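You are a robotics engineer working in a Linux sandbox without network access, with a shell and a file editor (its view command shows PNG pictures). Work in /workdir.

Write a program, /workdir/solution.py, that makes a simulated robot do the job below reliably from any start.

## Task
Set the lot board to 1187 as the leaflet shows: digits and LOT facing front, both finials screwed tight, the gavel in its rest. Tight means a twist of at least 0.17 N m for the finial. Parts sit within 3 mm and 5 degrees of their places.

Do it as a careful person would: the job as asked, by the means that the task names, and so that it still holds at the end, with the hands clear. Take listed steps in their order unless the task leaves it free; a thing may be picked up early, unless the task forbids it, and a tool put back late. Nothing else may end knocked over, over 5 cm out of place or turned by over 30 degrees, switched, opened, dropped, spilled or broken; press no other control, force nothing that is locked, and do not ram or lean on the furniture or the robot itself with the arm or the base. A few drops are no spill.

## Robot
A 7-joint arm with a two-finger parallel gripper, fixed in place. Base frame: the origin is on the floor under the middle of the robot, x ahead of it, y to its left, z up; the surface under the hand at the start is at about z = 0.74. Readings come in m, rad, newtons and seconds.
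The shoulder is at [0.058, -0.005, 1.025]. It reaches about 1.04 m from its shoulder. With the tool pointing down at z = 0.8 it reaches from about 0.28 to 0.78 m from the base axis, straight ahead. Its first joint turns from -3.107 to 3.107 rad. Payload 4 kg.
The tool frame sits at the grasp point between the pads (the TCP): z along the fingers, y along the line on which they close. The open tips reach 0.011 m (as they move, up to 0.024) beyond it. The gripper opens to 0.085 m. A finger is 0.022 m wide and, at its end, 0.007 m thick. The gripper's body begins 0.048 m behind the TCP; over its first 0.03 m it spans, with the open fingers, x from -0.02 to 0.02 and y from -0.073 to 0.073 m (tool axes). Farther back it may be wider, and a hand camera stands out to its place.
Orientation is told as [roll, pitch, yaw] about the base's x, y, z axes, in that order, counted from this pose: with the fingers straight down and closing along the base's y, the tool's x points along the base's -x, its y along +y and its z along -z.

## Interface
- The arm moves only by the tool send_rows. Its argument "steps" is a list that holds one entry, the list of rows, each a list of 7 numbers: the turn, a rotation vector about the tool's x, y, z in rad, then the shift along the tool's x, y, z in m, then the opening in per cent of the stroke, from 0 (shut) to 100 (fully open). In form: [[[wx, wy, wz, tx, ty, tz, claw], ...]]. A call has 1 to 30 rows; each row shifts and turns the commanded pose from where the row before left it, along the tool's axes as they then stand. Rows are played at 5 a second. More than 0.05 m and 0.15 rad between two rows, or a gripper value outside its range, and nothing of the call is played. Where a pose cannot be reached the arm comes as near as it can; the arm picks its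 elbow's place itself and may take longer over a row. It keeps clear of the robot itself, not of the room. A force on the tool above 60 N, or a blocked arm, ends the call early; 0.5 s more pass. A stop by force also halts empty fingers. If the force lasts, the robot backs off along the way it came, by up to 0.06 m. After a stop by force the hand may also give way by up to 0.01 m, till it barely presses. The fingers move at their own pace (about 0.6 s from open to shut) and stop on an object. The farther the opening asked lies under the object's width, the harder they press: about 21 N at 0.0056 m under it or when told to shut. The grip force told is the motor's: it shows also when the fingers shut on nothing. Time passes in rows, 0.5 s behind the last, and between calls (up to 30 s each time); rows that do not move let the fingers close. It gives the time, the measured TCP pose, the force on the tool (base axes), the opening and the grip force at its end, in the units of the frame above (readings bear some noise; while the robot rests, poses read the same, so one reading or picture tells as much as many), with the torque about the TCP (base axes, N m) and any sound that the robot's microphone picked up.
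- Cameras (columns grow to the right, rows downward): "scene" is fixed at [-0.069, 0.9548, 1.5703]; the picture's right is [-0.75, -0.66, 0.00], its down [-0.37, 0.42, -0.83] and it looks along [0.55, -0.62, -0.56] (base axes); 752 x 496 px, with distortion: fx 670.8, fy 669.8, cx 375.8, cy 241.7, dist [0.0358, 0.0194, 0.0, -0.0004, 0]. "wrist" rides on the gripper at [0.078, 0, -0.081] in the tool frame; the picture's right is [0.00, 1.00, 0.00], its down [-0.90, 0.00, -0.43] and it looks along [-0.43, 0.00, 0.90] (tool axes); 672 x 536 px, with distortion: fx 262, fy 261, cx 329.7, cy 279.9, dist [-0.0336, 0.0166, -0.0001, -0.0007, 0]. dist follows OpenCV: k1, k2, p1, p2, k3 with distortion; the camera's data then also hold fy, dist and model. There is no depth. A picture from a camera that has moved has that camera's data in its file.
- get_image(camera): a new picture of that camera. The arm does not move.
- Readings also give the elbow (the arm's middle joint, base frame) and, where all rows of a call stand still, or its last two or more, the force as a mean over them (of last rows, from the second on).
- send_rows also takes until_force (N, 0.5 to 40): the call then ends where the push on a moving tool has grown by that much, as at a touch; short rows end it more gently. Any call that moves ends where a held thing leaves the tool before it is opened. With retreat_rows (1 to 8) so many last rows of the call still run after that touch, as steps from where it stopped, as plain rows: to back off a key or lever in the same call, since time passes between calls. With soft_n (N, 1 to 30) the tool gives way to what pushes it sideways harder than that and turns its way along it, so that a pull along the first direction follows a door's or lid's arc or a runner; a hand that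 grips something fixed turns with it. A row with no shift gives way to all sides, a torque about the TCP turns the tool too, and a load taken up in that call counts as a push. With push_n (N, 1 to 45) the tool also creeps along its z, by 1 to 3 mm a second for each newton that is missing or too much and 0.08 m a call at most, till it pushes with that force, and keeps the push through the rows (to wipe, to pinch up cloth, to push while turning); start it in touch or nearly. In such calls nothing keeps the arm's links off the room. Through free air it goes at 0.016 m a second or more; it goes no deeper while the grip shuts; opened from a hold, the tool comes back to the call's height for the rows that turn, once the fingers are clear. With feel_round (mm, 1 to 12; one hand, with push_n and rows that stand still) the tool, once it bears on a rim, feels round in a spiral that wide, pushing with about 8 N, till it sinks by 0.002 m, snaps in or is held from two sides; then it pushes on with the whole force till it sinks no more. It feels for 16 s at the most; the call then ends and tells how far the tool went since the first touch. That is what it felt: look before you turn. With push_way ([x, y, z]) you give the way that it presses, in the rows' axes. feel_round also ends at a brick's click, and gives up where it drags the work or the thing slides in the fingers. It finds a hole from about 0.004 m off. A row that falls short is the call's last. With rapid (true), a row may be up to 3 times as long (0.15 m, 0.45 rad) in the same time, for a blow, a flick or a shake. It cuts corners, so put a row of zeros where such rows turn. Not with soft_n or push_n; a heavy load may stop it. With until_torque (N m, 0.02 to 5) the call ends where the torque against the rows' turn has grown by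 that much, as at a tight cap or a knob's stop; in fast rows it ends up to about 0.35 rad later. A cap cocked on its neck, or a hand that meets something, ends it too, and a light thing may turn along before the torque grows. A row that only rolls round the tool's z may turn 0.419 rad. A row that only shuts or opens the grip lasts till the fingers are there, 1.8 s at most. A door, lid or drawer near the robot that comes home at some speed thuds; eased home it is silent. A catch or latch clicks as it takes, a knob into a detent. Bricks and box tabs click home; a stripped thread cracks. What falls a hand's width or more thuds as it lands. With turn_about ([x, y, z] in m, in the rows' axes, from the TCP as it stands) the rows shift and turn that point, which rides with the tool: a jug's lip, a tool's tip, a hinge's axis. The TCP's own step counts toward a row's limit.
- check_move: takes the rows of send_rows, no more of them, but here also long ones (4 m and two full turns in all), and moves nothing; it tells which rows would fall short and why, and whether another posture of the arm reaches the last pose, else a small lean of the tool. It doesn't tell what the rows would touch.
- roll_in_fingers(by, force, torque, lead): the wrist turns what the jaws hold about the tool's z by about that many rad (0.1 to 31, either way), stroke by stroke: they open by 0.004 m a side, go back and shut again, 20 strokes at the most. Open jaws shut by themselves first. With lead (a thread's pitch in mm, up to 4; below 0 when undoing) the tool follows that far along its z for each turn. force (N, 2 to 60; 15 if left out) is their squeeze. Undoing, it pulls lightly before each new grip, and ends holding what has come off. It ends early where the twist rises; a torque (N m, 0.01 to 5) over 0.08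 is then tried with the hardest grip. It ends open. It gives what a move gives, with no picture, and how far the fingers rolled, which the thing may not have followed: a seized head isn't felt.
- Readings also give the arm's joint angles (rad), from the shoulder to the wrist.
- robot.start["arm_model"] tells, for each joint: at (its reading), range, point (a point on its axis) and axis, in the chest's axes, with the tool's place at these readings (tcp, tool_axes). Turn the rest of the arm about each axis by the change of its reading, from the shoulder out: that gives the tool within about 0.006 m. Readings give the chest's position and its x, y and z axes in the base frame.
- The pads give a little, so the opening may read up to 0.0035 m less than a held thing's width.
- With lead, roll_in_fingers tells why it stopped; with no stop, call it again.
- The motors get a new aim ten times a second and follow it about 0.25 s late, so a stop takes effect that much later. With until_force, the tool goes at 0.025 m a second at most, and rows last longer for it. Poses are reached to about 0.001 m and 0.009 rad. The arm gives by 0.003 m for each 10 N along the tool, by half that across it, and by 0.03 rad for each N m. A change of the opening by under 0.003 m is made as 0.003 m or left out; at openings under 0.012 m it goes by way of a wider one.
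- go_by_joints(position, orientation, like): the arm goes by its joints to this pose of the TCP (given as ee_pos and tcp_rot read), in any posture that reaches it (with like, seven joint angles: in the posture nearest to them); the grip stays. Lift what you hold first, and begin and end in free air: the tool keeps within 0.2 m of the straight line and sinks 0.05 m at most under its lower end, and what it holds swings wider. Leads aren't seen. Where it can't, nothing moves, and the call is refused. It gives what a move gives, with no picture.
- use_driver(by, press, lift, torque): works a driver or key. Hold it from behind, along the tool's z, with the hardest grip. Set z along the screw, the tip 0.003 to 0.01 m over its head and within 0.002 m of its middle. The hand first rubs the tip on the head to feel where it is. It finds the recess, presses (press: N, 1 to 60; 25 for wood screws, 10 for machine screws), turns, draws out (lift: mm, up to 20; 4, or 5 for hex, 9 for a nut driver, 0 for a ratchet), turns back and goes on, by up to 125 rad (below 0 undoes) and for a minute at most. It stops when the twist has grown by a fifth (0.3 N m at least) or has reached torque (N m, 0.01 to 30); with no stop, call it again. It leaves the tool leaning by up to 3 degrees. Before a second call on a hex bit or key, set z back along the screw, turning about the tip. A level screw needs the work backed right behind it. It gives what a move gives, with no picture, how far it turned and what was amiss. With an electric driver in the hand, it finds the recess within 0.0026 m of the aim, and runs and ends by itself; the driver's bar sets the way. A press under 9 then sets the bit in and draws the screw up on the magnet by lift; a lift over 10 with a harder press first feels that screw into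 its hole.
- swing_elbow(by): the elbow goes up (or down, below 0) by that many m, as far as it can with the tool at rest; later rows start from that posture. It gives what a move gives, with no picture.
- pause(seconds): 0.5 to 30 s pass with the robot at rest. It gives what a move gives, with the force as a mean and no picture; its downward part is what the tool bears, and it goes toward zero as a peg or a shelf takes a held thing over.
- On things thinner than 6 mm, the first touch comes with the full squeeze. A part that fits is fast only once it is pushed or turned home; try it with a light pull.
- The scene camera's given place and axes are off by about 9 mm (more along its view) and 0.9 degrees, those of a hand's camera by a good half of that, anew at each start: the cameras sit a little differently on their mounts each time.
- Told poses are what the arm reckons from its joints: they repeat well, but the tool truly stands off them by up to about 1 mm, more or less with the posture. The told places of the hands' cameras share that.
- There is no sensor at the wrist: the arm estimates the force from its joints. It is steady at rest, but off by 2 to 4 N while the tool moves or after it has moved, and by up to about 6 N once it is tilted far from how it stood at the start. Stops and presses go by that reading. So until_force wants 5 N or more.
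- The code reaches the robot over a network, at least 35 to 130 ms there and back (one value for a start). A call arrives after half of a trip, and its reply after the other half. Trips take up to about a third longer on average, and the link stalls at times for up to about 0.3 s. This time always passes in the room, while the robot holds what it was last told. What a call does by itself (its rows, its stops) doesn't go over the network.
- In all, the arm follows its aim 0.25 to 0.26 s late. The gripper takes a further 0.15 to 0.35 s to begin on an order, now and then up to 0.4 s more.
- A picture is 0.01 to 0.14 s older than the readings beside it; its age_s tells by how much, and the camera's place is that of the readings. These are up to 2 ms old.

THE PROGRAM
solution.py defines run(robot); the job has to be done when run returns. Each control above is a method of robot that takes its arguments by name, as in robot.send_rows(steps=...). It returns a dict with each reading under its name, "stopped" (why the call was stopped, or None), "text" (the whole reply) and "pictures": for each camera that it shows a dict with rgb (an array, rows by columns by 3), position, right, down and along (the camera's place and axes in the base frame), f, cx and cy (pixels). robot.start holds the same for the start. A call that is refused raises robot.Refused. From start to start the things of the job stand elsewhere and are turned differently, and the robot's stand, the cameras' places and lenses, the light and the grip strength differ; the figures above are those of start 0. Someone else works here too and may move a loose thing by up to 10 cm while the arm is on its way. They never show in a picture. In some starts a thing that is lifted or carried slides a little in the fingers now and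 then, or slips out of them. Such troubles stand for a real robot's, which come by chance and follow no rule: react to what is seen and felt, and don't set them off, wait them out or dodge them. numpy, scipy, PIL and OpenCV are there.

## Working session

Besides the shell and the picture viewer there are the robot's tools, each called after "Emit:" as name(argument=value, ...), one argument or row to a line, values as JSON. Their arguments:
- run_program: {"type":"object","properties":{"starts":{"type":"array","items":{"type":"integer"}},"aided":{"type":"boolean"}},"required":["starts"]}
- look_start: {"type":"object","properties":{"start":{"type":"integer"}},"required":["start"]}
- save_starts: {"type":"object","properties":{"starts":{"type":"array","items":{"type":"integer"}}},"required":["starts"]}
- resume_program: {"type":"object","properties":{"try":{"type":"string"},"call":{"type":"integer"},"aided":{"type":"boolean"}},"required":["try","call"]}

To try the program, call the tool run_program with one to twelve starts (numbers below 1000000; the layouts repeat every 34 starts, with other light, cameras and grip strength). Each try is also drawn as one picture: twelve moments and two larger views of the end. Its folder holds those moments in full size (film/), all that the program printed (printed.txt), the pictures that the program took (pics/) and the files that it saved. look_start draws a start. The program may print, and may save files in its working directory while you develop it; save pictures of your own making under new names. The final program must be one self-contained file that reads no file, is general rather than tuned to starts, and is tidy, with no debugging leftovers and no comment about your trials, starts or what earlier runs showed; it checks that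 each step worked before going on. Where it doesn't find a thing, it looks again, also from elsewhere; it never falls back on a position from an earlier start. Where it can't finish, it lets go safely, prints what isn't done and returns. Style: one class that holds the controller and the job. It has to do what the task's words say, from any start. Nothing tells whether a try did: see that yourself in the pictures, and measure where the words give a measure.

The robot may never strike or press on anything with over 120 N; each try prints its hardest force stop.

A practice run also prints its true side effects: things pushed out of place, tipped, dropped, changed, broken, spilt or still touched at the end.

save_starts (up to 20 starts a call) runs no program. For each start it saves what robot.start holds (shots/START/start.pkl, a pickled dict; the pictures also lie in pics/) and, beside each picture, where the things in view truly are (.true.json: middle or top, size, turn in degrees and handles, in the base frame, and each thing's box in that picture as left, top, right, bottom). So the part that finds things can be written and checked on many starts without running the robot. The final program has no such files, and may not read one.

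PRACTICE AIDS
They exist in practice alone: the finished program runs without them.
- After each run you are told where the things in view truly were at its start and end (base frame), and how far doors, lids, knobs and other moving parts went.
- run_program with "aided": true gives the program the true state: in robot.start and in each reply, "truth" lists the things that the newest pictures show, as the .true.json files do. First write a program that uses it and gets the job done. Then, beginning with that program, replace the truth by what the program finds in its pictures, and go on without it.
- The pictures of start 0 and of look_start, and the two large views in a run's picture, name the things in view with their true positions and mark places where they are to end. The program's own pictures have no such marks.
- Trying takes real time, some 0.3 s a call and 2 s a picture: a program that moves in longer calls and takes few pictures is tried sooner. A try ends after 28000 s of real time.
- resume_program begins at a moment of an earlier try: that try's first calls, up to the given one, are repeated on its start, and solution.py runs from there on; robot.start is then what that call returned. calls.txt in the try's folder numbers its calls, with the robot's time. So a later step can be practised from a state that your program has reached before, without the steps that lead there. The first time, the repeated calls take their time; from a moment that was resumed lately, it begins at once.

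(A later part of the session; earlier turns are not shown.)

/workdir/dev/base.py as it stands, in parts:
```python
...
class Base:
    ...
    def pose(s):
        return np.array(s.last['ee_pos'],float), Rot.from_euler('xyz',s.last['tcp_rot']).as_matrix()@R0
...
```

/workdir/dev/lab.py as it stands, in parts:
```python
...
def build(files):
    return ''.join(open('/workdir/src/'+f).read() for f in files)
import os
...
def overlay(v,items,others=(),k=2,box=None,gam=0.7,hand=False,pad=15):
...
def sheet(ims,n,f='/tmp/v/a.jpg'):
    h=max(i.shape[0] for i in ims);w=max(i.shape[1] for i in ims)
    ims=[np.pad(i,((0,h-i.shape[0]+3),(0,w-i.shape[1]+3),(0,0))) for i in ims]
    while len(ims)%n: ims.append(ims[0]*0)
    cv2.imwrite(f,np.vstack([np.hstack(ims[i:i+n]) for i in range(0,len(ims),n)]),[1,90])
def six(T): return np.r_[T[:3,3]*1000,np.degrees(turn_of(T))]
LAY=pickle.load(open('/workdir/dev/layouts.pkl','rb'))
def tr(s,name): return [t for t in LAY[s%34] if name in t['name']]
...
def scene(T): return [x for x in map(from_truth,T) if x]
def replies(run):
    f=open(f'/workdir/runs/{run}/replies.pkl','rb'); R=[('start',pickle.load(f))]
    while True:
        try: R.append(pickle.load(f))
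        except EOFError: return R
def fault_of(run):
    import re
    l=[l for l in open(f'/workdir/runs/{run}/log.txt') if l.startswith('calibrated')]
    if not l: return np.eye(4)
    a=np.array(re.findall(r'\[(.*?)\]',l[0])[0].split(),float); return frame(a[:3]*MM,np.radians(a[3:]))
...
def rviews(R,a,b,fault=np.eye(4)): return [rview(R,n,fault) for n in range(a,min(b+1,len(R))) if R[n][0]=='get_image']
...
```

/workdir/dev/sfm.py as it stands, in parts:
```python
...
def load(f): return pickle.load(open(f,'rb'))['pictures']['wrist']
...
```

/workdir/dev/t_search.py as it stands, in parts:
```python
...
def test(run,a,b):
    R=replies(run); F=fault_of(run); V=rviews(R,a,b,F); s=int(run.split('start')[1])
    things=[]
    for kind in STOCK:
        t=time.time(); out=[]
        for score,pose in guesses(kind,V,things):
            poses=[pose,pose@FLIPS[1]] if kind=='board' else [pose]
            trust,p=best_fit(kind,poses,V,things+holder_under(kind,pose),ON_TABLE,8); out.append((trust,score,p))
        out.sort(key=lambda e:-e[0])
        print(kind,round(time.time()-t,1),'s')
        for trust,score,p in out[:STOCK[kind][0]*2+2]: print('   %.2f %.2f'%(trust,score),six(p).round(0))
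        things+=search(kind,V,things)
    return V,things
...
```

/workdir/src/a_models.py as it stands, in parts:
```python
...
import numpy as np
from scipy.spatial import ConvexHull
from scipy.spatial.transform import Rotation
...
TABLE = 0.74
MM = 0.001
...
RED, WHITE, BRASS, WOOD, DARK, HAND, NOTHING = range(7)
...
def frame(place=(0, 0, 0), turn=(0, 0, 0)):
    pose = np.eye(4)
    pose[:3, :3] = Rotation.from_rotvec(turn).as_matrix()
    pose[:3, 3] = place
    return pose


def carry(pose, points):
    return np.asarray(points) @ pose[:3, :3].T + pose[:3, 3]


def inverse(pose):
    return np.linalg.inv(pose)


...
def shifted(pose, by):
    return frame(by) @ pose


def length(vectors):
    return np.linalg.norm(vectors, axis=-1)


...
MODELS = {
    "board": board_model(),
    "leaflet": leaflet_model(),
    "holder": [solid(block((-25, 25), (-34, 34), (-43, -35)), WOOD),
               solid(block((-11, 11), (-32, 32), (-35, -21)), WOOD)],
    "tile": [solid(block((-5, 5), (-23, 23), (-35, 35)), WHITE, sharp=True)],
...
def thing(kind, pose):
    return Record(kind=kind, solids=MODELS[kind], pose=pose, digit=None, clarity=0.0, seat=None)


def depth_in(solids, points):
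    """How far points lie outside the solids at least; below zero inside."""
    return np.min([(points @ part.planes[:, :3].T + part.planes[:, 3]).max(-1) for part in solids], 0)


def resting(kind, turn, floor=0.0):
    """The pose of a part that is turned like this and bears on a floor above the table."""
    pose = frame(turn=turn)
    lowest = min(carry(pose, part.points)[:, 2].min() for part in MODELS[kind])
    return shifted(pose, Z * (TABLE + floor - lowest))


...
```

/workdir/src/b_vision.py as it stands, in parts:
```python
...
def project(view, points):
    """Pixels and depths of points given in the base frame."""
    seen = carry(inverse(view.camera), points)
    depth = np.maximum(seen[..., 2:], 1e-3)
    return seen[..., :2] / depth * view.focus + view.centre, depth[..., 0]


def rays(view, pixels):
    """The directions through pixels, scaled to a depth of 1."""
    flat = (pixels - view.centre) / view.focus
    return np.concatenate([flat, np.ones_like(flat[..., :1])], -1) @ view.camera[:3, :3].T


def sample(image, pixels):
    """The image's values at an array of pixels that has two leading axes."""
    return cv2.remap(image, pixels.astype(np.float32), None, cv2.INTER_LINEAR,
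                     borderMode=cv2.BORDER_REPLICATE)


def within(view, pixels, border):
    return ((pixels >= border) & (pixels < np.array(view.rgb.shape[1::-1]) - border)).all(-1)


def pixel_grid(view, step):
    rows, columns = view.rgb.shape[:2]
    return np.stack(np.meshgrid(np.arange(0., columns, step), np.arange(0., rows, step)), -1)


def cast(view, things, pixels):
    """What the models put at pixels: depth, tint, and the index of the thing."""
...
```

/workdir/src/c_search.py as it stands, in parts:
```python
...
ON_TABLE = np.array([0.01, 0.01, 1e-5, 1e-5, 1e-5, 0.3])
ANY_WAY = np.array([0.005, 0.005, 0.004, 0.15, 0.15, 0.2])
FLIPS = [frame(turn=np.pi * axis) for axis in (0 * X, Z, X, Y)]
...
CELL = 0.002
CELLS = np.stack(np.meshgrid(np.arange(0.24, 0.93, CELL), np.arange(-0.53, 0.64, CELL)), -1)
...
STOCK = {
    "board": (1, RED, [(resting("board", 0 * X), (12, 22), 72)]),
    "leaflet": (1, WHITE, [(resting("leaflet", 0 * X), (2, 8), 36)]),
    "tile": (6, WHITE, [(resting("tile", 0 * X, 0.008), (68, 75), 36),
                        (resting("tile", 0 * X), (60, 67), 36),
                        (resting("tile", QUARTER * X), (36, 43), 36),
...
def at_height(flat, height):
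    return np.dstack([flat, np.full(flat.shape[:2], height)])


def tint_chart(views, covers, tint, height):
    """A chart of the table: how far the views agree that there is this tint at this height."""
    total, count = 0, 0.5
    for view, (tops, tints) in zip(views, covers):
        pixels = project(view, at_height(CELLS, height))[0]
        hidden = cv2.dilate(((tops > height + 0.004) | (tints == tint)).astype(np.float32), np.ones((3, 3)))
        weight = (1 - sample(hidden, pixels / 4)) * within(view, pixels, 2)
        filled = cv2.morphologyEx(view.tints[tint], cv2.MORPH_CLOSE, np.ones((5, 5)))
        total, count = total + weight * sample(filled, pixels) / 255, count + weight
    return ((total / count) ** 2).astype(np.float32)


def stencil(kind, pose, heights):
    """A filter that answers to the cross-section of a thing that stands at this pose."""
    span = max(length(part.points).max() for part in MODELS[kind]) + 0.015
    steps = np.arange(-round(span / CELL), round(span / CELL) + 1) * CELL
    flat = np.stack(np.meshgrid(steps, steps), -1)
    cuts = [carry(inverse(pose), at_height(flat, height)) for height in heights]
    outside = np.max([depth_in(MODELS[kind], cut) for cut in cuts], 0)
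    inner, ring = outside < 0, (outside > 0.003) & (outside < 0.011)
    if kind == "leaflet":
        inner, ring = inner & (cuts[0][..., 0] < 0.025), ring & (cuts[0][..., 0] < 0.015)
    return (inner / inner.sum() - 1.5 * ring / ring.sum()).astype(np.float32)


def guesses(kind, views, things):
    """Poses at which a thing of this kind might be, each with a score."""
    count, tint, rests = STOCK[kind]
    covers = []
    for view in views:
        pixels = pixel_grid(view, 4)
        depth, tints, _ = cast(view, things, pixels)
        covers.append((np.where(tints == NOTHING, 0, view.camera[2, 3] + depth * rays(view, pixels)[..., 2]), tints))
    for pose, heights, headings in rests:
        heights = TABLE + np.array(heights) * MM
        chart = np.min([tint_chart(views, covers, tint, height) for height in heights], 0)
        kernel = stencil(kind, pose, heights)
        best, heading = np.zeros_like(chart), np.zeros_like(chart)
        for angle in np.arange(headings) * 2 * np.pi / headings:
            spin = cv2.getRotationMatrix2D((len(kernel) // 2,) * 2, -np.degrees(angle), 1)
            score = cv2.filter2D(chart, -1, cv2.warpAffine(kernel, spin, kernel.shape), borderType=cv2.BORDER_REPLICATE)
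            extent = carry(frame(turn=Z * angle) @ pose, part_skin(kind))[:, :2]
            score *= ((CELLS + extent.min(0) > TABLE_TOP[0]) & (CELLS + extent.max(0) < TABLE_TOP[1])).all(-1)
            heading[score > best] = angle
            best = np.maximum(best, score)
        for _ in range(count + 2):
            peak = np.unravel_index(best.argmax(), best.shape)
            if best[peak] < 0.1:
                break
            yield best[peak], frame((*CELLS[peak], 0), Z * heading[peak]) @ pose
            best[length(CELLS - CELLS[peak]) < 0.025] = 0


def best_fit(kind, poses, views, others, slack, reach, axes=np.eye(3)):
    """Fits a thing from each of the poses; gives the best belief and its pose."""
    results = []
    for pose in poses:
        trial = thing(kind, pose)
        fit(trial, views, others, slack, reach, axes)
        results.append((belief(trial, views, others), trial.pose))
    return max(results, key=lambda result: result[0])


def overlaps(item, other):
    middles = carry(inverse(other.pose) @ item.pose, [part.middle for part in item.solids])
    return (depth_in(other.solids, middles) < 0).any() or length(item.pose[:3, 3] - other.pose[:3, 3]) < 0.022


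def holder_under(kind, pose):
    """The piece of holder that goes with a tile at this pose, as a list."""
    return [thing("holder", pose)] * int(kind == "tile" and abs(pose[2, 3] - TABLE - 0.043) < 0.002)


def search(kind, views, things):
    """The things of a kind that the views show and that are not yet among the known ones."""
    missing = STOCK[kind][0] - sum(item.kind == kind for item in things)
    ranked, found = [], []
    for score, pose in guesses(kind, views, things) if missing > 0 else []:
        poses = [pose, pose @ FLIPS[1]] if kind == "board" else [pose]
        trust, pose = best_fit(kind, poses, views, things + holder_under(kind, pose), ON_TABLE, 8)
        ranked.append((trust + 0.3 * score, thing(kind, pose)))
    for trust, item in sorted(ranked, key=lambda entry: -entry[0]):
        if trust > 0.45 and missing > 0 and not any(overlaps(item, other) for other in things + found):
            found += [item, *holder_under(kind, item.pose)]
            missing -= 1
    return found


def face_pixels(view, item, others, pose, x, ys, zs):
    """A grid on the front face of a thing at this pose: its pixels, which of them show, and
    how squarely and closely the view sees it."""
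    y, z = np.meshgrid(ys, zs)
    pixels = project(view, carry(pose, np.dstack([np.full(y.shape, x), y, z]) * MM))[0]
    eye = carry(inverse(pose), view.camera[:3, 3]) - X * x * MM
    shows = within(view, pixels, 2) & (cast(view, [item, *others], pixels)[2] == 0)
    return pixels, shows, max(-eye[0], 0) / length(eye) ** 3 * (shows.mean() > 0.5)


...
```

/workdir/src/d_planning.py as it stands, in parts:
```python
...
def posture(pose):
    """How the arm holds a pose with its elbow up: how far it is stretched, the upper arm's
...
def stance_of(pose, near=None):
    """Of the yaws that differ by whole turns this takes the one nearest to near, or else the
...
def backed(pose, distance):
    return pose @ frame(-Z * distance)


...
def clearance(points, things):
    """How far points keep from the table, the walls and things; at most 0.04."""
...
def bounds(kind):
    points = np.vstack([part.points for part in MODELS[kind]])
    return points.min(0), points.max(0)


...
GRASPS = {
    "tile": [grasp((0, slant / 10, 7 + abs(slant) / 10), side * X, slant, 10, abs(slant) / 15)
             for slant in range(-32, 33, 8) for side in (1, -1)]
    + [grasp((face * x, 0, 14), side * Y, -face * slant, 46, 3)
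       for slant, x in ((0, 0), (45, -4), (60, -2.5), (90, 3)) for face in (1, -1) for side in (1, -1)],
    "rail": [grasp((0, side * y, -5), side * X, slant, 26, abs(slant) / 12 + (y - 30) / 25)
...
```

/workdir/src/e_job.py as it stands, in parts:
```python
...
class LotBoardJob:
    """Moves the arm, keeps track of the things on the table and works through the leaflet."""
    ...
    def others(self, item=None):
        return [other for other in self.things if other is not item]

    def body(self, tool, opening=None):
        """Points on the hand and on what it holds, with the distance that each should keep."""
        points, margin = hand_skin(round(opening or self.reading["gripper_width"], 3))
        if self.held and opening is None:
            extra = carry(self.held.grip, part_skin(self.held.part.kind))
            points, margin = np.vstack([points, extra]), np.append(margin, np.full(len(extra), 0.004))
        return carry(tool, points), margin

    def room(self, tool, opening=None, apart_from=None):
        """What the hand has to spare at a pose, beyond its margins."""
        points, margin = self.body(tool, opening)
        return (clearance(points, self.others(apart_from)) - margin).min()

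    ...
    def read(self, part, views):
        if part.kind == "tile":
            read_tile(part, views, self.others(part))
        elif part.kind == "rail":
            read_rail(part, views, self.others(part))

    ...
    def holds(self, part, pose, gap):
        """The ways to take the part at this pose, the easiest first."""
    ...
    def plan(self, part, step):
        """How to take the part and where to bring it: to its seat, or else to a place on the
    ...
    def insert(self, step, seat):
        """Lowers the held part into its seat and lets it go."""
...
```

View /tmp/v/a.jpg

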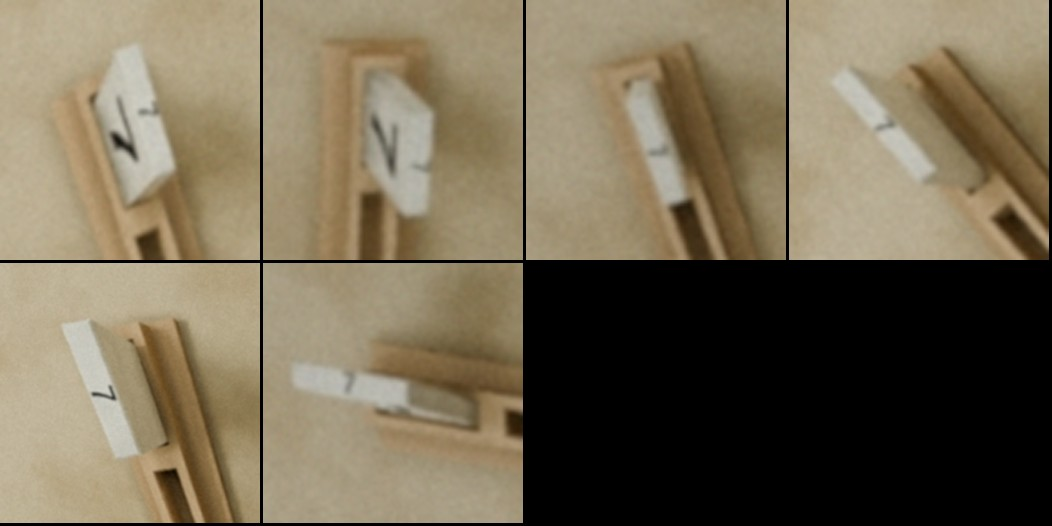

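```bash
cd /workdir && cat > /tmp/c.py <<'E'
import sys; sys.path.insert(0,'/workdir/dev')
from lab import *
class Rb: pass
rb=Rb(); rb.start=replies('009_start3')[0][1]
J=LotBoardJob(rb)
J.board=thing('board',frame((.53,.1,.74)))
J.things=[J.board,thing('leaflet',frame((.752,.218,.74),(0,0,.07)))]
for st in J.steps[:-1]:
    p=thing(st.kind,J.board.pose@st.seat); p.seat=st.seat; J.things.append(p)
g=thing('gavel',frame((.47,-.094,0),(0,0,.2))@resting('gavel',0.055*X)); J.things.append(g)
st=J.steps[-1]
for way in GRASPS['gavel']:
    out=[]
    for P,gap in((g.pose,.018),(J.board.pose@st.seat,.01)):
        tool=P@way.tool
        out.append(np.array([J.room(p,o,g) for p,o in ((tool,way.width),(tool,way.width+gap),(backed(tool,.025),way.width+gap),(backed(tool,.055),way.width+gap),(shifted(tool,Z*.03),way.width))])*1000)
        pts,m=J.body(tool,way.width+gap); c=clearance(pts,J.others(g))-m; out.append(carry(inverse(tool),pts[c.argmin()])*1000)
    print(way.tool[:3,2],*[o.round(0) for o in out])
E
python3 /tmp/c.py
```

```text
[ 0.33  0.   -0.95] [ 4.  1. 25. 28. 28.] [-11. -22.  23.] [ 4.  3. 21. 28. 19.] [-11. -18.  24.]
[ 0.44  0.   -0.9 ] [ 2. -1. 22. 28. 28.] [-11. -22.  23.] [ 3.  1. 24. 28. 27.] [-11. -18.  24.]
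[ 0.21  0.   -0.98] [ 5.  4. 28. 28. 28.] [-11. -22.  23.] [ 0.  0. 10. 25. 11.] [-20.  68. -62.]
[ 0.  0. -1.] [ 7.  8. 28. 28. 28.] [-11.  15.  23.] [-14. -15.  -4.  11.  -1.] [ 20.  63. -59.]
[-0.33  0.   -0.95] [ 3.  1.  8. 23. 14.] [-11.  22.  23.] [-17. -17. -18. -14. -18.] [-20.  36. -76.]
[ 0.33  0.   -0.95] [ 3.  1. 24. 28. 28.] [-11. -22.  23.] [ 4.  3. 21. 28. 19.] [-11. -18.  24.]
[ 0.44  0.   -0.9 ] [ 2. -1. 21. 28. 28.] [-11. -22.  23.] [ 3.  1. 24. 28. 27.] [-11. -18.  24.]
[ 0.21  0.   -0.98] [ 4.  3. 28. 28. 28.] [-11. -22.  23.] [ 0.  0. 10. 25. 11.] [-20.  68. -62.]
[ 0.  0. -1.] [ 7.  8. 28. 28. 28.] [-11.  15.  23.] [-14. -15.  -4.  11.  -1.] [ 20.  63. -59.]
[-0.33  0.   -0.95] [ 3.  1. 16. 23. 20.] [-11.  22.  23.] [-17. -17. -18. -14. -18.] [-20.  36. -76.]
```

```bash
cd /workdir && cat >> /tmp/c.py <<'E'
way=GRASPS['gavel'][0]
for P in (g.pose,J.board.pose@st.seat):
    tool=P@way.tool; print(posture(tool),stance_of(tool))
print([(w.tool[:3,2]) for w,l in J.holds(g,g.pose,.018)])
r=J.plan(g,st); print(r.rest, r.way.tool[:3,2])
E
python3 /tmp/c.py | tail -n +11; grep -E "stock|DONE #" runs/009_start3/log.txt | tail -5; grep -n "inspect" runs/009_start3/log.txt | cut -c1-150
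```

```text
namespace(stretch=np.float64(0.36091655022628755), lean=np.float64(0.6442431587188738), bend=np.float64(0.2762560186469276), roll=np.float64(-6.078834085396346)) [ 0.47 -0.13  0.77 -7.66  0.12 -0.31]
namespace(stretch=np.float64(0.37206380235543685), lean=np.float64(0.583696686754849), bend=np.float64(0.1893014968401604), roll=np.float64(-2.7227109250509804)) [ 0.5   0.15  0.8  -1.57  0.   -0.33]
[array([ 0.,  0., -1.]), array([ 0.,  0., -1.]), array([-0.33,  0.  , -0.95]), array([-0.33,  0.  , -0.95])]
[[ 1.    0.    0.    0.47]
 [ 0.    1.    0.   -0.18]
 [ 0.    0.    1.    0.76]
 [ 0.    0.    0.    1.  ]] [ 0.  0. -1.]
  stock #1108 board None 0.0 [529.6 100.6 740.    0.   -0.    0. ]
  stock #1108 leaflet None 0.0 [750.2 218.6 740.   -0.   -0.    3.7]
  stock #1108 tile 3 0.92 [608.7 378.9 783.   -0.   -0.   33.7]
  stock #1108 tile 4 0.58 [410.  327.1 783.   -0.    0.    4.5]
  stock #1108 gavel None 0.0 [ 469.8 -180.1  757.6    0.    -0.     0.1]
38:      fit #55 inspect tile 0.87 [569.7 178.8 798.8  -0.2   0.1  -0. ] d [ 0.1  0.1 -0.1 -0.2  0.1 -0. ] ERR [-0.3 -0.2 -0.2] yaw -90.0 tilt 0
66:      fit #82 inspect tile 0.88 [569.5 126.5 799.4  -0.   -0.3   0.1] d [-0.2  0.1  0.6 -0.  -0.3  0.1] ERR [-0.5  0.5  0.4] yaw -90.0 tilt 0
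103:      fit #115 inspect tile 0.89 [569.7  74.4 797.5  -0.2  -0.2  -0. ] d [-0.2  0.1 -1.3 -0.2 -0.2 -0. ] ERR [-0.3 -0.6 -1.5] yaw -90.0 tilt 0
130:      fit #141 inspect tile 0.88 [569.6  22.5 798.4  -0.2   0.    0. ] d [ 0.   0.2 -0.2 -0.2  0.   0. ] ERR [-0.4  0.5 -0.6] yaw -90.0 tilt 0
149:      fit #168 inspect rail 1.00 [569.6 100.7 852.1   0.1  -0.   -0.2] d [-0.   0.2  2.5  0.1 -0.  -0.2] ERR [-0.4 -0.3  2.1] yaw -90.0 tilt 0
168:      fit #196 inspect finial 0.95 [ 569.4  222.6  878.4    0.     0.1 -180. ] d [ 0.  -0.1  0.9 -0.1  0.  -0. ] ERR [-0.6  0.6  0.4] yaw 15.0 til
174:      fit #205 inspect finial 0.78 [569.5 222.5 872.8  -0.   -0.1   0. ] d [-0.1  0.   1.4 -0.  -0.1 -0. ] ERR [-0.5  0.5  0.8] yaw -5.0 tilt 0
193:      fit #232 inspect finial 0.77 [569.7 -21.3 878.5  -0.   -0.1   0.1] d [-0.2 -0.   0.5 -0.  -0.1 -0. ] ERR [-0.3  0.7  0.5] yaw -99.0 tilt 0
199:      fit #241 inspect finial 0.74 [569.9 -21.6 872.6   0.   -0.    0. ] d [-0.1  0.   0.6  0.  -0.   0. ] ERR [-0.1  0.4  0.6] yaw -119.0 tilt 0
```

```bash
cd /workdir && ls runs/007_start3 | head; ls runs/007_start3/*.pkl | tail -3; grep -n -i "gavel" runs/007_start3/solution.py | head -20; python3 -c "
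import pickle
r=pickle.load(open('shots/0/start.pkl','rb')); 
for j in r['arm_model']['joints'] if 'joints' in r['arm_model'] else r['arm_model']: print(j)
" | cut -c1-200
```

```text
calls.txt
fa.pkl
fc.pkl
fd.pkl
fe.pkl
ff.pkl
film
film.png
ga.pkl
gb.pkl
runs/007_start3/t3c.pkl
runs/007_start3/t3d.pkl
runs/007_start3/t3e.pkl
107:    t=[t for t in T if 'gavel' in t['name']][0]
at
range
point
axis
slides
tcp
tool_axes
```

```bash
cd /workdir && sed -n 105,125p runs/007_start3/solution.py | cut -c1-220; python3 - <<'E'
import pickle,glob,numpy as np
np.set_printoptions(precision=2,suppress=True)
r=pickle.load(open('shots/0/start.pkl','rb')); print(r['arm_model']['range'])
for s in (3,24,6,20,33,32,14,27):
    for f in sorted(glob.glob(f'runs/007_start{s}/g[c-f].pkl')):
        r=pickle.load(open(f,'rb')); r=r.get('reading',r)
        if 'joint angles' in r: print(f[5:],np.array(r['joint angles']),np.array(r['ee_pos']),np.array(r['tcp_rot']))
E
```

```text
        s.go([q[0],q[1],0.94]); s.go([q[0],q[1],0.91]); held('fd',t)
        s.go([q[0],q[1],0.895],step=0.001,until_force=6,tag='insert'); held('fe',t); s.grip(0.04); s.up(0.96); held('ff',t)
    t=[t for t in T if 'gavel' in t['name']][0]
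    def gp(t):
        a=np.radians(t['yaw']); d=np.array([np.cos(a),np.sin(a),0]); R=att(a,-0.33*d[:2])
        h=np.array(t['centre'])-0.05*d; h[2]=0.7545
        return h-0.017*R[:,2],a,-0.33*d[:2]
    p,a,l=gp(t); s.claw=35.
    s.go([p[0],p[1],0.96],a); s.pic('ga'); t=now(t); p,a,l=gp(t); z=att(a,l)[:,2]
    s.go(p-0.06*z,a,l); s.pic('gb'); now(t); s.go(p,step=0.01); s.grip(0); s.up(0.9); held('gc',t)
    p,a,l=gp({'centre':B+[-0.028,-0.0055,0],'yaw':-90}); p[2]+=0.024
    s.go([p[0]-0.05,p[1],0.9],a,l); s.go(p+[0,0,0.035]); held('gd',t); s.go(p-[0,0,0.003],step=0.002,until_force=8); held('ge',t); s.grip(0.028)
    s.go(s.p-0.1*att(a,l)[:,2],step=0.02); held('gf',t)
    c=robot.start['pictures']['scene']; p=c['position']+0.55*c['along']; 
    p=np.array([0.35,0.3,1.15]); s.go([s.p[0],s.p[1],1.1],lean=(0,0)); s.claw=20.
    az=np.arctan2(*(c['position']-p)[1::-1])
    for k in range(3):
        s.go(p,az-H*(k+2)); r=robot.get_image(camera='scene'); r['reading']={k:v for k,v in s.last.items() if k!='pictures'}; pickle.dump(r,open(f'hand{k}.pkl','wb'))
[[-3.05433, 3.05433], [-2.19911, 2.19911], [-3.05433, 3.05433], [0.03491, 2.53073], [-3.05433, 3.05433], [-2.04204, 2.04204], [-3.05433, 3.05433]]
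007_start3/gc.pkl [-0.13  0.68  0.15  1.43  0.05  1.34  2.  ] [ 0.48 -0.13  0.9 ] [-0.33 -0.   -1.38]
007_start3/gd.pkl [ 0.33  0.76  0.1   1.43 -0.14  1.22  1.38] [0.51 0.14 0.85] [-0.26 -0.01 -1.58]
007_start3/ge.pkl [ 0.34  0.73  0.1   1.48 -0.13  1.17  1.36] [0.5  0.15 0.85] [-0.24 -0.01 -1.59]
007_start3/gf.pkl [ 0.3   0.7   0.09  1.19 -0.11  1.48  1.35] [0.54 0.14 0.94] [-0.24 -0.01 -1.58]
007_start24/gc.pkl [-0.28  0.64  0.28  1.51 -0.02  1.3   2.04] [ 0.42 -0.22  0.9 ] [-0.33  0.   -1.64]
007_start24/gd.pkl [ 0.25  0.79  0.14  1.43 -0.15  1.27  1.5 ] [0.5  0.1  0.84] [-0.34  0.   -1.57]
007_start24/ge.pkl [ 0.25  0.78  0.14  1.44 -0.15  1.25  1.5 ] [0.5  0.1  0.84] [-0.32  0.   -1.57]
007_start24/gf.pkl [ 0.23  0.74  0.13  1.17 -0.13  1.56  1.48] [0.53 0.1  0.94] [-0.33  0.   -1.57]
007_start6/gc.pkl [-0.18  0.51  0.16  1.75 -0.08  1.22  1.61] [ 0.4  -0.09  0.9 ] [-0.33  0.   -1.9 ]
007_start6/gd.pkl [ 0.26  0.84  0.02  1.36 -0.1   1.26  1.36] [0.51 0.14 0.83] [-0.33  0.   -1.57]
007_start6/ge.pkl [ 0.26  0.86  0.01  1.39 -0.1   1.2   1.36] [0.51 0.14 0.81] [-0.32  0.   -1.57]
007_start6/gf.pkl [ 0.24  0.81  0.    1.14 -0.08  1.51  1.35] [0.54 0.14 0.9 ] [-0.33  0.   -1.57]
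007_start20/gc.pkl [-0.16  0.79  0.09  1.2  -0.    1.48  1.77] [ 0.53 -0.11  0.9 ] [-0.33  0.01 -1.6 ]
007_start20/gd.pkl [ 0.35  0.81  0.    1.36 -0.11  1.24  1.27] [0.5  0.2  0.84] [-0.28  0.01 -1.57]
007_start20/ge.pkl [ 0.36  0.79  0.    1.39 -0.1   1.2   1.27] [0.5  0.2  0.84] [-0.25  0.01 -1.57]
007_start20/gf.pkl [ 0.33  0.76 -0.    1.13 -0.09  1.5   1.25] [0.53 0.2  0.93] [-0.26  0.01 -1.57]
007_start33/gc.pkl [-0.23  0.76  0.19  1.28 -0.02  1.43  1.92] [ 0.5  -0.18  0.9 ] [-0.33  0.   -1.62]
007_start33/gd.pkl [ 0.33  0.78  0.11  1.44 -0.15  1.21  1.41] [0.5  0.14 0.84] [-0.28  0.   -1.57]
007_start33/ge.pkl [ 0.33  0.76  0.11  1.47 -0.14  1.17  1.4 ] [0.5  0.15 0.84] [-0.25 -0.   -1.57]
007_start33/gf.pkl [ 0.3   0.72  0.1   1.2  -0.13  1.48  1.38] [0.54 0.14 0.93] [-0.26  0.   -1.57]
007_start32/gc.pkl [-0.1   0.59  0.23  1.61 -0.16  1.29  1.55] [ 0.44 -0.08  0.9 ] [-0.33 -0.01 -1.97]
007_start32/gd.pkl [ 0.45  0.87  0.04  1.24 -0.17  1.34  1.22] [0.5  0.25 0.84] [-0.33 -0.   -1.57]
007_start32/ge.pkl [ 0.45  0.87  0.04  1.24 -0.17  1.34  1.22] [0.5  0.25 0.84] [-0.33  0.   -1.57]
007_start32/gf.pkl [ 0.42  0.86  0.04  0.95 -0.15  1.65  1.19] [0.53 0.24 0.94] [-0.34 -0.   -1.57]
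007_start14/gc.pkl [-0.26  0.48  0.05  1.8   0.26  1.09  2.27] [ 0.39 -0.18  0.9 ] [-0.33 -0.01 -1.03]
007_start14/gd.pkl [ 0.27  0.78  0.02  1.44 -0.09  1.2   1.35] [0.5  0.14 0.84] [-0.28  0.   -1.57]
007_start14/ge.pkl [ 0.28  0.76  0.02  1.46 -0.08  1.16  1.35] [0.5  0.14 0.84] [-0.25  0.   -1.57]
007_start14/gf.pkl [ 0.26  0.72  0.01  1.21 -0.07  1.46  1.34] [0.53 0.14 0.93] [-0.26 -0.   -1.57]
007_start27/gc.pkl [-0.38  0.75  0.26  1.27 -0.17  1.46  1.63] [ 0.47 -0.23  0.9 ] [-0.33 -0.01 -2.16]
007_start27/gd.pkl [ 0.19  0.86  0.06  1.25 -0.09  1.31  1.47] [0.55 0.09 0.84] [-0.28  0.   -1.57]
007_start27/ge.pkl [ 0.19  0.84  0.06  1.28 -0.09  1.28  1.46] [0.55 0.09 0.84] [-0.26  0.   -1.57]
007_start27/gf.pkl [ 0.17  0.83  0.06  0.98 -0.07  1.6   1.45] [0.59 0.09 0.93] [-0.28 -0.   -1.57]
```

```bash
cd /workdir && rm -f /tmp/v/a.jpg; cat > /tmp/c.py <<'E'
import sys; sys.path.insert(0,'/workdir/dev')
from lab import *
R=replies('009_start3'); F=fault_of('009_start3'); V=rviews(R,20,32,F)+rviews(R,160,168,F)
B=thing('board',frame((.5298,.1005,.74))); g=thing('gavel',B.pose@frame((-.028,.085,.0414)))
ims=[]
for v in V[:5]:
    p,d=project(v,g.pose[:3,3]); k=int(0.06/d*262); x,y=p.astype(int)
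    if within(v,p,k): ims.append(overlay(v,[g],[B],k=300,box=(x-k,y-k,x+k,y+k),gam=.5))
im=cv2.imread('runs/009_start3/film.png'); print(im.shape)
sheet(ims,4)
E
python3 /tmp/c.py
```

```text
(1000, 1280, 3)
```

View /tmp/v/a.jpg

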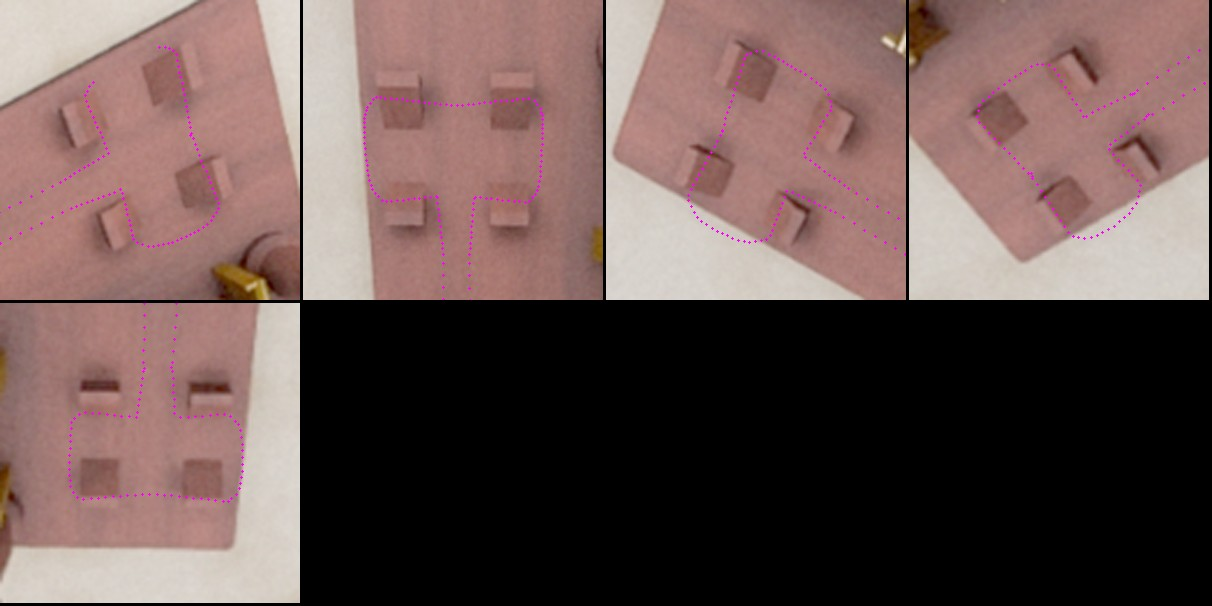

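View /workdir/runs/009_start3/film.png

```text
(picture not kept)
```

```bash
cd /workdir && cat > dev/ed.py <<'E'
def sub(f,a,b,c=1):
    s=open(f).read(); assert s.count(a)>=1,(f,a); open(f,'w').write(s.replace(a,b,c))
def cut(f,a,b,new):
    s=open(f).read(); i=s.index(a); j=s.index(b,i) if b else len(s); open(f,'w').write(s[:i]+new+s[j:])
A,B,C,D,J=['/workdir/src/'+f for f in('a_models.py','b_vision.py','c_search.py','d_planning.py','e_job.py')]
E
python3 - <<'E'
import sys; sys.path.insert(0,'/workdir/dev')
from ed import *
cut(C,'def tint_chart','def stencil','''def tint_charter(views, things, tint):
    """A function that charts how far the views agree that there is this tint at some cells and
    a height. What the known things hide or explain doesn't count."""
    layers = []
    for view in views:
        pixels = pixel_grid(view, 4)
        depth, tints, _ = cast(view, things, pixels)
        tops = np.where(tints == NOTHING, 0, view.camera[2, 3] + depth * rays(view, pixels)[..., 2])
        tops = cv2.dilate(np.where(tints == tint, 2, tops).astype(np.float32), np.ones((3, 3)))
        layers.append((view, tops, cv2.morphologyEx(view.tints[tint], cv2.MORPH_CLOSE, np.ones((5, 5)))))

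    def chart(cells, height):
        total, count = 0, 0.5
        for view, tops, filled in layers:
            pixels = project(view, at_height(cells, height))[0]
            weight = (sample(tops, pixels / 4) < height + 0.004) & within(view, pixels, 2)
            total, count = total + weight * sample(filled, pixels).astype(np.float32) / 255, count + weight
        return ((total / count) ** 2).astype(np.float32)

    return chart


''')
cut(C,'def guesses','        kernel = stencil','''def resting_guesses(kind, chart):
    """Poses at which a thing of this kind might rest in one of its usual ways, each with a score."""
    count, _, rests = STOCK[kind]
    for pose, heights, headings in rests:
        heights = TABLE + np.array(heights) * MM
        section = np.min([chart(CELLS, height) for height in heights], 0)
''')
sub(C,"np.zeros_like(chart), np.zeros_like(chart)","np.zeros_like(section), np.zeros_like(section)")
sub(C,"cv2.filter2D(chart, -1, cv2.warpAffine(kernel, spin, kernel.shape), borderType","cv2.filter2D(section, -1, cv2.warpAffine(kernel, spin, kernel.shape), borderType")
sub(C,'def best_fit','''def tumbled_guesses(kind, chart):
    """Poses, however turned, at which a fallen part would fill a lump of its tint."""
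    random, step = np.random.default_rng(0), 2 * CELL
    corner = np.array([*CELLS[0, 0], TABLE - step / 2])
    volume = np.dstack([chart(CELLS[::2, ::2], corner[2] + k * step) for k in range(40)]).swapaxes(0, 1)
    lumps = ndimage.uniform_filter(volume, 3) - ndimage.uniform_filter(volume, 17, mode="nearest")
    volume[..., 0] = -0.2
    low, high = bounds(kind)
    cloud = random.uniform(low - 0.01, high + 0.01, (4000, 3))
    outside = depth_in(MODELS[kind], cloud)
    inner, shell = cloud[outside < -0.001][:80], cloud[abs(outside - 0.007) < 0.002][:80]
    levers = np.sqrt(inner.var(0).sum() - inner.var(0))

    def filling(turns, places, points):
        cells = (turns.as_matrix() @ points.T + (places - corner)[..., None]) / step
        return ndimage.map_coordinates(volume, cells.swapaxes(0, 1), order=1, mode="nearest")

    for _ in range(5):
        peak = np.array(np.unravel_index(lumps.argmax(), lumps.shape))
        lumps[tuple(slice(max(k - 7, 0), k + 8) for k in peak)] = 0
        turns = Rotation.random(4000, random_state=random)
        places = corner + peak * step - turns.apply(random.choice(inner, len(turns)))
        for spread in np.geomspace(0.005, 0.0005, 16):
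            scores = filling(turns, places, inner).mean(1) - 0.5 * filling(turns, places, shell).clip(0).mean(1)
            parents = np.argsort(-scores)[:60].repeat(10)
            noise = random.normal(0, spread, (2, len(parents), 3)) * (np.arange(len(parents)) % 10 > 0)[:, None]
            turns, places = turns[parents] * Rotation.from_rotvec(noise[0] / levers), places[parents] + noise[1]
        if scores.max() > 0.15:
            yield scores.max(), frame(places[0], turns[0].as_rotvec())


def best_fit''')
cut(C,'def search(','def face_pixels','''def search(kind, views, things, hints=()):
    """The things of a kind that the views show and that are not yet among the known ones.
    hints are poses that are worth a try."""
    count, tint, _ = STOCK[kind]
    found = []
    for tumbled in (False, True)[:1 + (kind in GRASPS)]:
        known = things + found
        missing = count - sum(item.kind == kind for item in known)
        if missing <= 0:
            break
        chart, ranked = tint_charter(views, known, tint), []
        guesses = tumbled_guesses(kind, chart) if tumbled else resting_guesses(kind, chart)
        for score, pose in [*guesses, *((0, hint) for hint in hints)]:
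            poses = [pose, pose @ FLIPS[1]] if kind == "board" else [pose]
            trust, pose = best_fit(kind, poses, views, known + holder_under(kind, pose),
                                   ANY_WAY if tumbled else ON_TABLE, 8)
            ranked.append((trust + 0.3 * score, thing(kind, pose)))
        for trust, item in sorted(ranked, key=lambda entry: -entry[0]):
            if trust > 0.45 and missing > 0 and not any(overlaps(item, other) for other in things + found):
                found += [item, *holder_under(kind, item.pose)]
                missing -= 1
    return found


''')
sub(A,"from scipy.spatial import ConvexHull","from scipy import ndimage\nfrom scipy.spatial import ConvexHull")
E
cat > dev/t_tumble.py <<'E'
import sys; sys.path.insert(0,'/workdir/dev')
from lab import *
run,a,b=sys.argv[1],int(sys.argv[2]),int(sys.argv[3])
R=replies(run); F=fault_of(run); V=rviews(R,a,b,F)
T={}
for v in V:
    for t in v.truth: T[t['name'],tuple(t['centre'])]=t
things=search('board',V,[]); things+=search('leaflet',V,things)
for it in scene(T.values()):
    if it.kind in GRASPS and it.pose[2,3]>0.79: things.append(it)
for kind in sys.argv[4:]:
    t=time.time(); print(kind,[(u['centre'],u['yaw'],u['tilt']) for u in T.values() if kind in u['name'] and 'holder' not in u['name']])
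    for score,pose in tumbled_guesses(kind,tint_charter(V,things,STOCK[kind][1])):
        trust,p=best_fit(kind,[pose],V,things+holder_under(kind,pose),ANY_WAY,8)
        print('   %.2f %.2f'%(trust,score),six(p)[:3].round(0),'up',p[2,:3],'moved',six(inverse(pose)@p).round(0))
    print(round(time.time()-t,1),'s')
E
python3 dev/t_tumble.py 009_start8 138 156 tile rail gavel finial
```

```text
tile [([0.57, 0.129, 0.799], -90.0, 0), ([0.57, 0.076, 0.799], -90.0, 0), ([0.57, 0.024, 0.799], -90.0, 0), ([0.451, 0.389, 0.783], -79.0, 10), ([0.469, 0.266, 0.783], -80.0, 0), ([0.625, 0.341, 0.783], -117.0, 0)]
   0.39 0.39 [468. 264. 783.] up [-0.   -0.02  1.  ] moved [  3.  -0. -17.   1.  -5.   4.]
   0.43 0.46 [625. 340. 800.] up [0.03 0.01 1.  ] moved [-3. -0.  3.  0.  0.  2.]
   0.35 0.46 [454. 389. 796.] up [0.24 0.02 0.97] moved [-4.  1. -2.  0.  0.  3.]
   0.17 0.49 [ 885. -188.  925.] up [-0.02  0.14 -0.99] moved [-1.  1.  0.  1. -2.  2.]
   0.11 0.49 [ 948. -280.  813.] up [-1.   -0.02  0.01] moved [-0. -1.  0.  1. -1. -3.]
3.4 s
rail [([0.58, -0.265, 0.755], -90.0, 0)]
   0.02 0.23 [659. -94. 787.] up [0.46 0.32 0.83] moved [-4.  1. -1.  0. -4. -2.]
   0.87 0.75 [ 578. -265.  755.] up [-0.03  0.    1.  ] moved [-0.  1. -3.  1.  0.  1.]
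   0.87 0.75 [ 578. -265.  755.] up [ 0.03 -0.    1.  ] moved [ 0.  3. -4.  1.  4.  1.]
   0.86 0.73 [ 578. -265.  755.] up [-0.03 -0.   -1.  ] moved [0. 5. 7. 3. 9. 1.]
   0.07 0.22 [755.  50. 824.] up [0.53 0.24 0.81] moved [  3.   4.  -8.   5. -11.   0.]
3.3 s
gavel [([0.398, -0.235, 0.753], -60.0, 2)]
   0.10 0.29 [ 689. -182.  777.] up [ 0.91 -0.31 -0.27] moved [ 7. -1. -2. -1. -6. -4.]
   0.05 0.35 [ 645. -106.  770.] up [ 0.88  0.04 -0.48] moved [ 6. -4.  3.  2.  3. -7.]
   0.18 0.50 [ 423. -275.  757.] up [ 0.06 -0.67 -0.74] moved [ 1. -2.  1.  0. -2. -3.]
   0.56 0.73 [ 352. -157.  758.] up [-0.01  0.05 -1.  ] moved [-0.  1. -1.  1. -2. -1.]
   0.22 0.45 [477. 297. 754.] up [-0.06 -0.99 -0.09] moved [-4.  3. -1.  0. -7. -1.]
3.3 s
finial [([0.69, -0.191, 0.756], -93.0, 0), ([0.644, -0.118, 0.752], 41.0, 87)]
   0.74 0.67 [ 688. -192.  748.] up [ 0.   -0.03  1.  ] moved [ 1.  1.  0. -5. -0.  1.]
   0.70 0.67 [ 649. -113.  753.] up [ 0.99 -0.13  0.06] moved [ 3.  2. -0.  4. -2. -1.]
   0.39 0.71 [ 372. -145.  752.] up [ 0.66 -0.54 -0.52] moved [ 0.  3. -0.  0. -8. -1.]
   0.34 0.39 [ 444. -320.  750.] up [-0.35  0.93 -0.14] moved [  3.   1.  -2.   6. -13.   2.]
   0.38 0.71 [ 372. -144.  752.] up [ 0.64 -0.54 -0.55] moved [  0.   3.  -0.   3. -13.  -2.]
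3.0 s
```

```bash
cd /workdir && python3 - <<'E'
import sys; sys.path.insert(0,'/workdir/dev')
from ed import *
sub(C,'''            yield scores.max(), frame(places[0], turns[0].as_rotvec())
''','''            for sunk in (0, 0.008, 0.016):
                yield scores.max(), frame(places[0] - Z * sunk, turns[0].as_rotvec())
''')
cut(C,'def overlaps','def holder_under','''def overlaps(item, other):
    middles = carry(inverse(other.pose) @ item.pose, [part.middle for part in item.solids])
    return (depth_in(other.solids, middles).min() < -0.003
            or item.kind == other.kind and length(item.pose[:3, 3] - other.pose[:3, 3]) < 0.022)


''')
sub('dev/t_tumble.py',"for kind in sys.argv[4:]:","things+=[thing('holder',frame((.444,.3875,.783),(0,0,.19)))]\nfor kind in sys.argv[4:]:")
E
python3 dev/t_tumble.py 009_start8 138 156 tile
```

```text
tile [([0.57, 0.129, 0.799], -90.0, 0), ([0.57, 0.076, 0.799], -90.0, 0), ([0.57, 0.024, 0.799], -90.0, 0), ([0.451, 0.389, 0.783], -79.0, 10), ([0.469, 0.266, 0.783], -80.0, 0), ([0.625, 0.341, 0.783], -117.0, 0)]
   0.39 0.39 [468. 264. 783.] up [-0.   -0.02  1.  ] moved [  3.  -0. -17.   1.  -5.   4.]
   0.39 0.39 [468. 264. 783.] up [-0.   -0.02  1.  ] moved [  3.  -1. -10.   1.  -5.   4.]
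   0.59 0.39 [468. 264. 783.] up [-0.   -0.02  1.  ] moved [ 2. -1. -2.  1. -5.  4.]
   0.43 0.46 [625. 340. 800.] up [0.03 0.01 1.  ] moved [-3. -0.  3.  0.  0.  2.]
   0.54 0.46 [626. 339. 783.] up [-0.06  0.    1.  ] moved [-4. -0. -5. -0.  5.  3.]
   0.54 0.46 [626. 339. 783.] up [-0.06  0.01  1.  ] moved [-4.  0.  3.  0.  5.  2.]
   0.54 0.47 [451. 387. 783.] up [0.17 0.   0.99] moved [ -3.   2. -15.   0.   4.   4.]
   0.54 0.47 [451. 387. 783.] up [0.17 0.   0.99] moved [-1.  2. -7.  0.  4.  4.]
   0.53 0.47 [451. 387. 783.] up [0.17 0.01 0.99] moved [0. 2. 0. 0. 4. 4.]
   0.17 0.49 [ 885. -188.  925.] up [-0.02  0.14 -0.99] moved [-1.  1.  0.  1. -2.  2.]
   0.14 0.49 [ 886. -188.  917.] up [-0.13  0.15 -0.98] moved [-1.  1.  0. -0. -8.  1.]
   0.09 0.49 [ 883. -189.  908.] up [-0.12  0.18 -0.98] moved [ 1. -0.  0. -2. -7. -2.]
   0.54 0.47 [451. 387. 783.] up [0.17 0.   0.99] moved [ -3.   2. -13.   3.   3.   3.]
   0.54 0.47 [451. 387. 783.] up [0.17 0.   0.99] moved [-1.  2. -6.  3.  4.  3.]
   0.53 0.47 [451. 387. 783.] up [0.17 0.01 0.99] moved [1. 2. 2. 3. 3. 3.]
3.4 s
```

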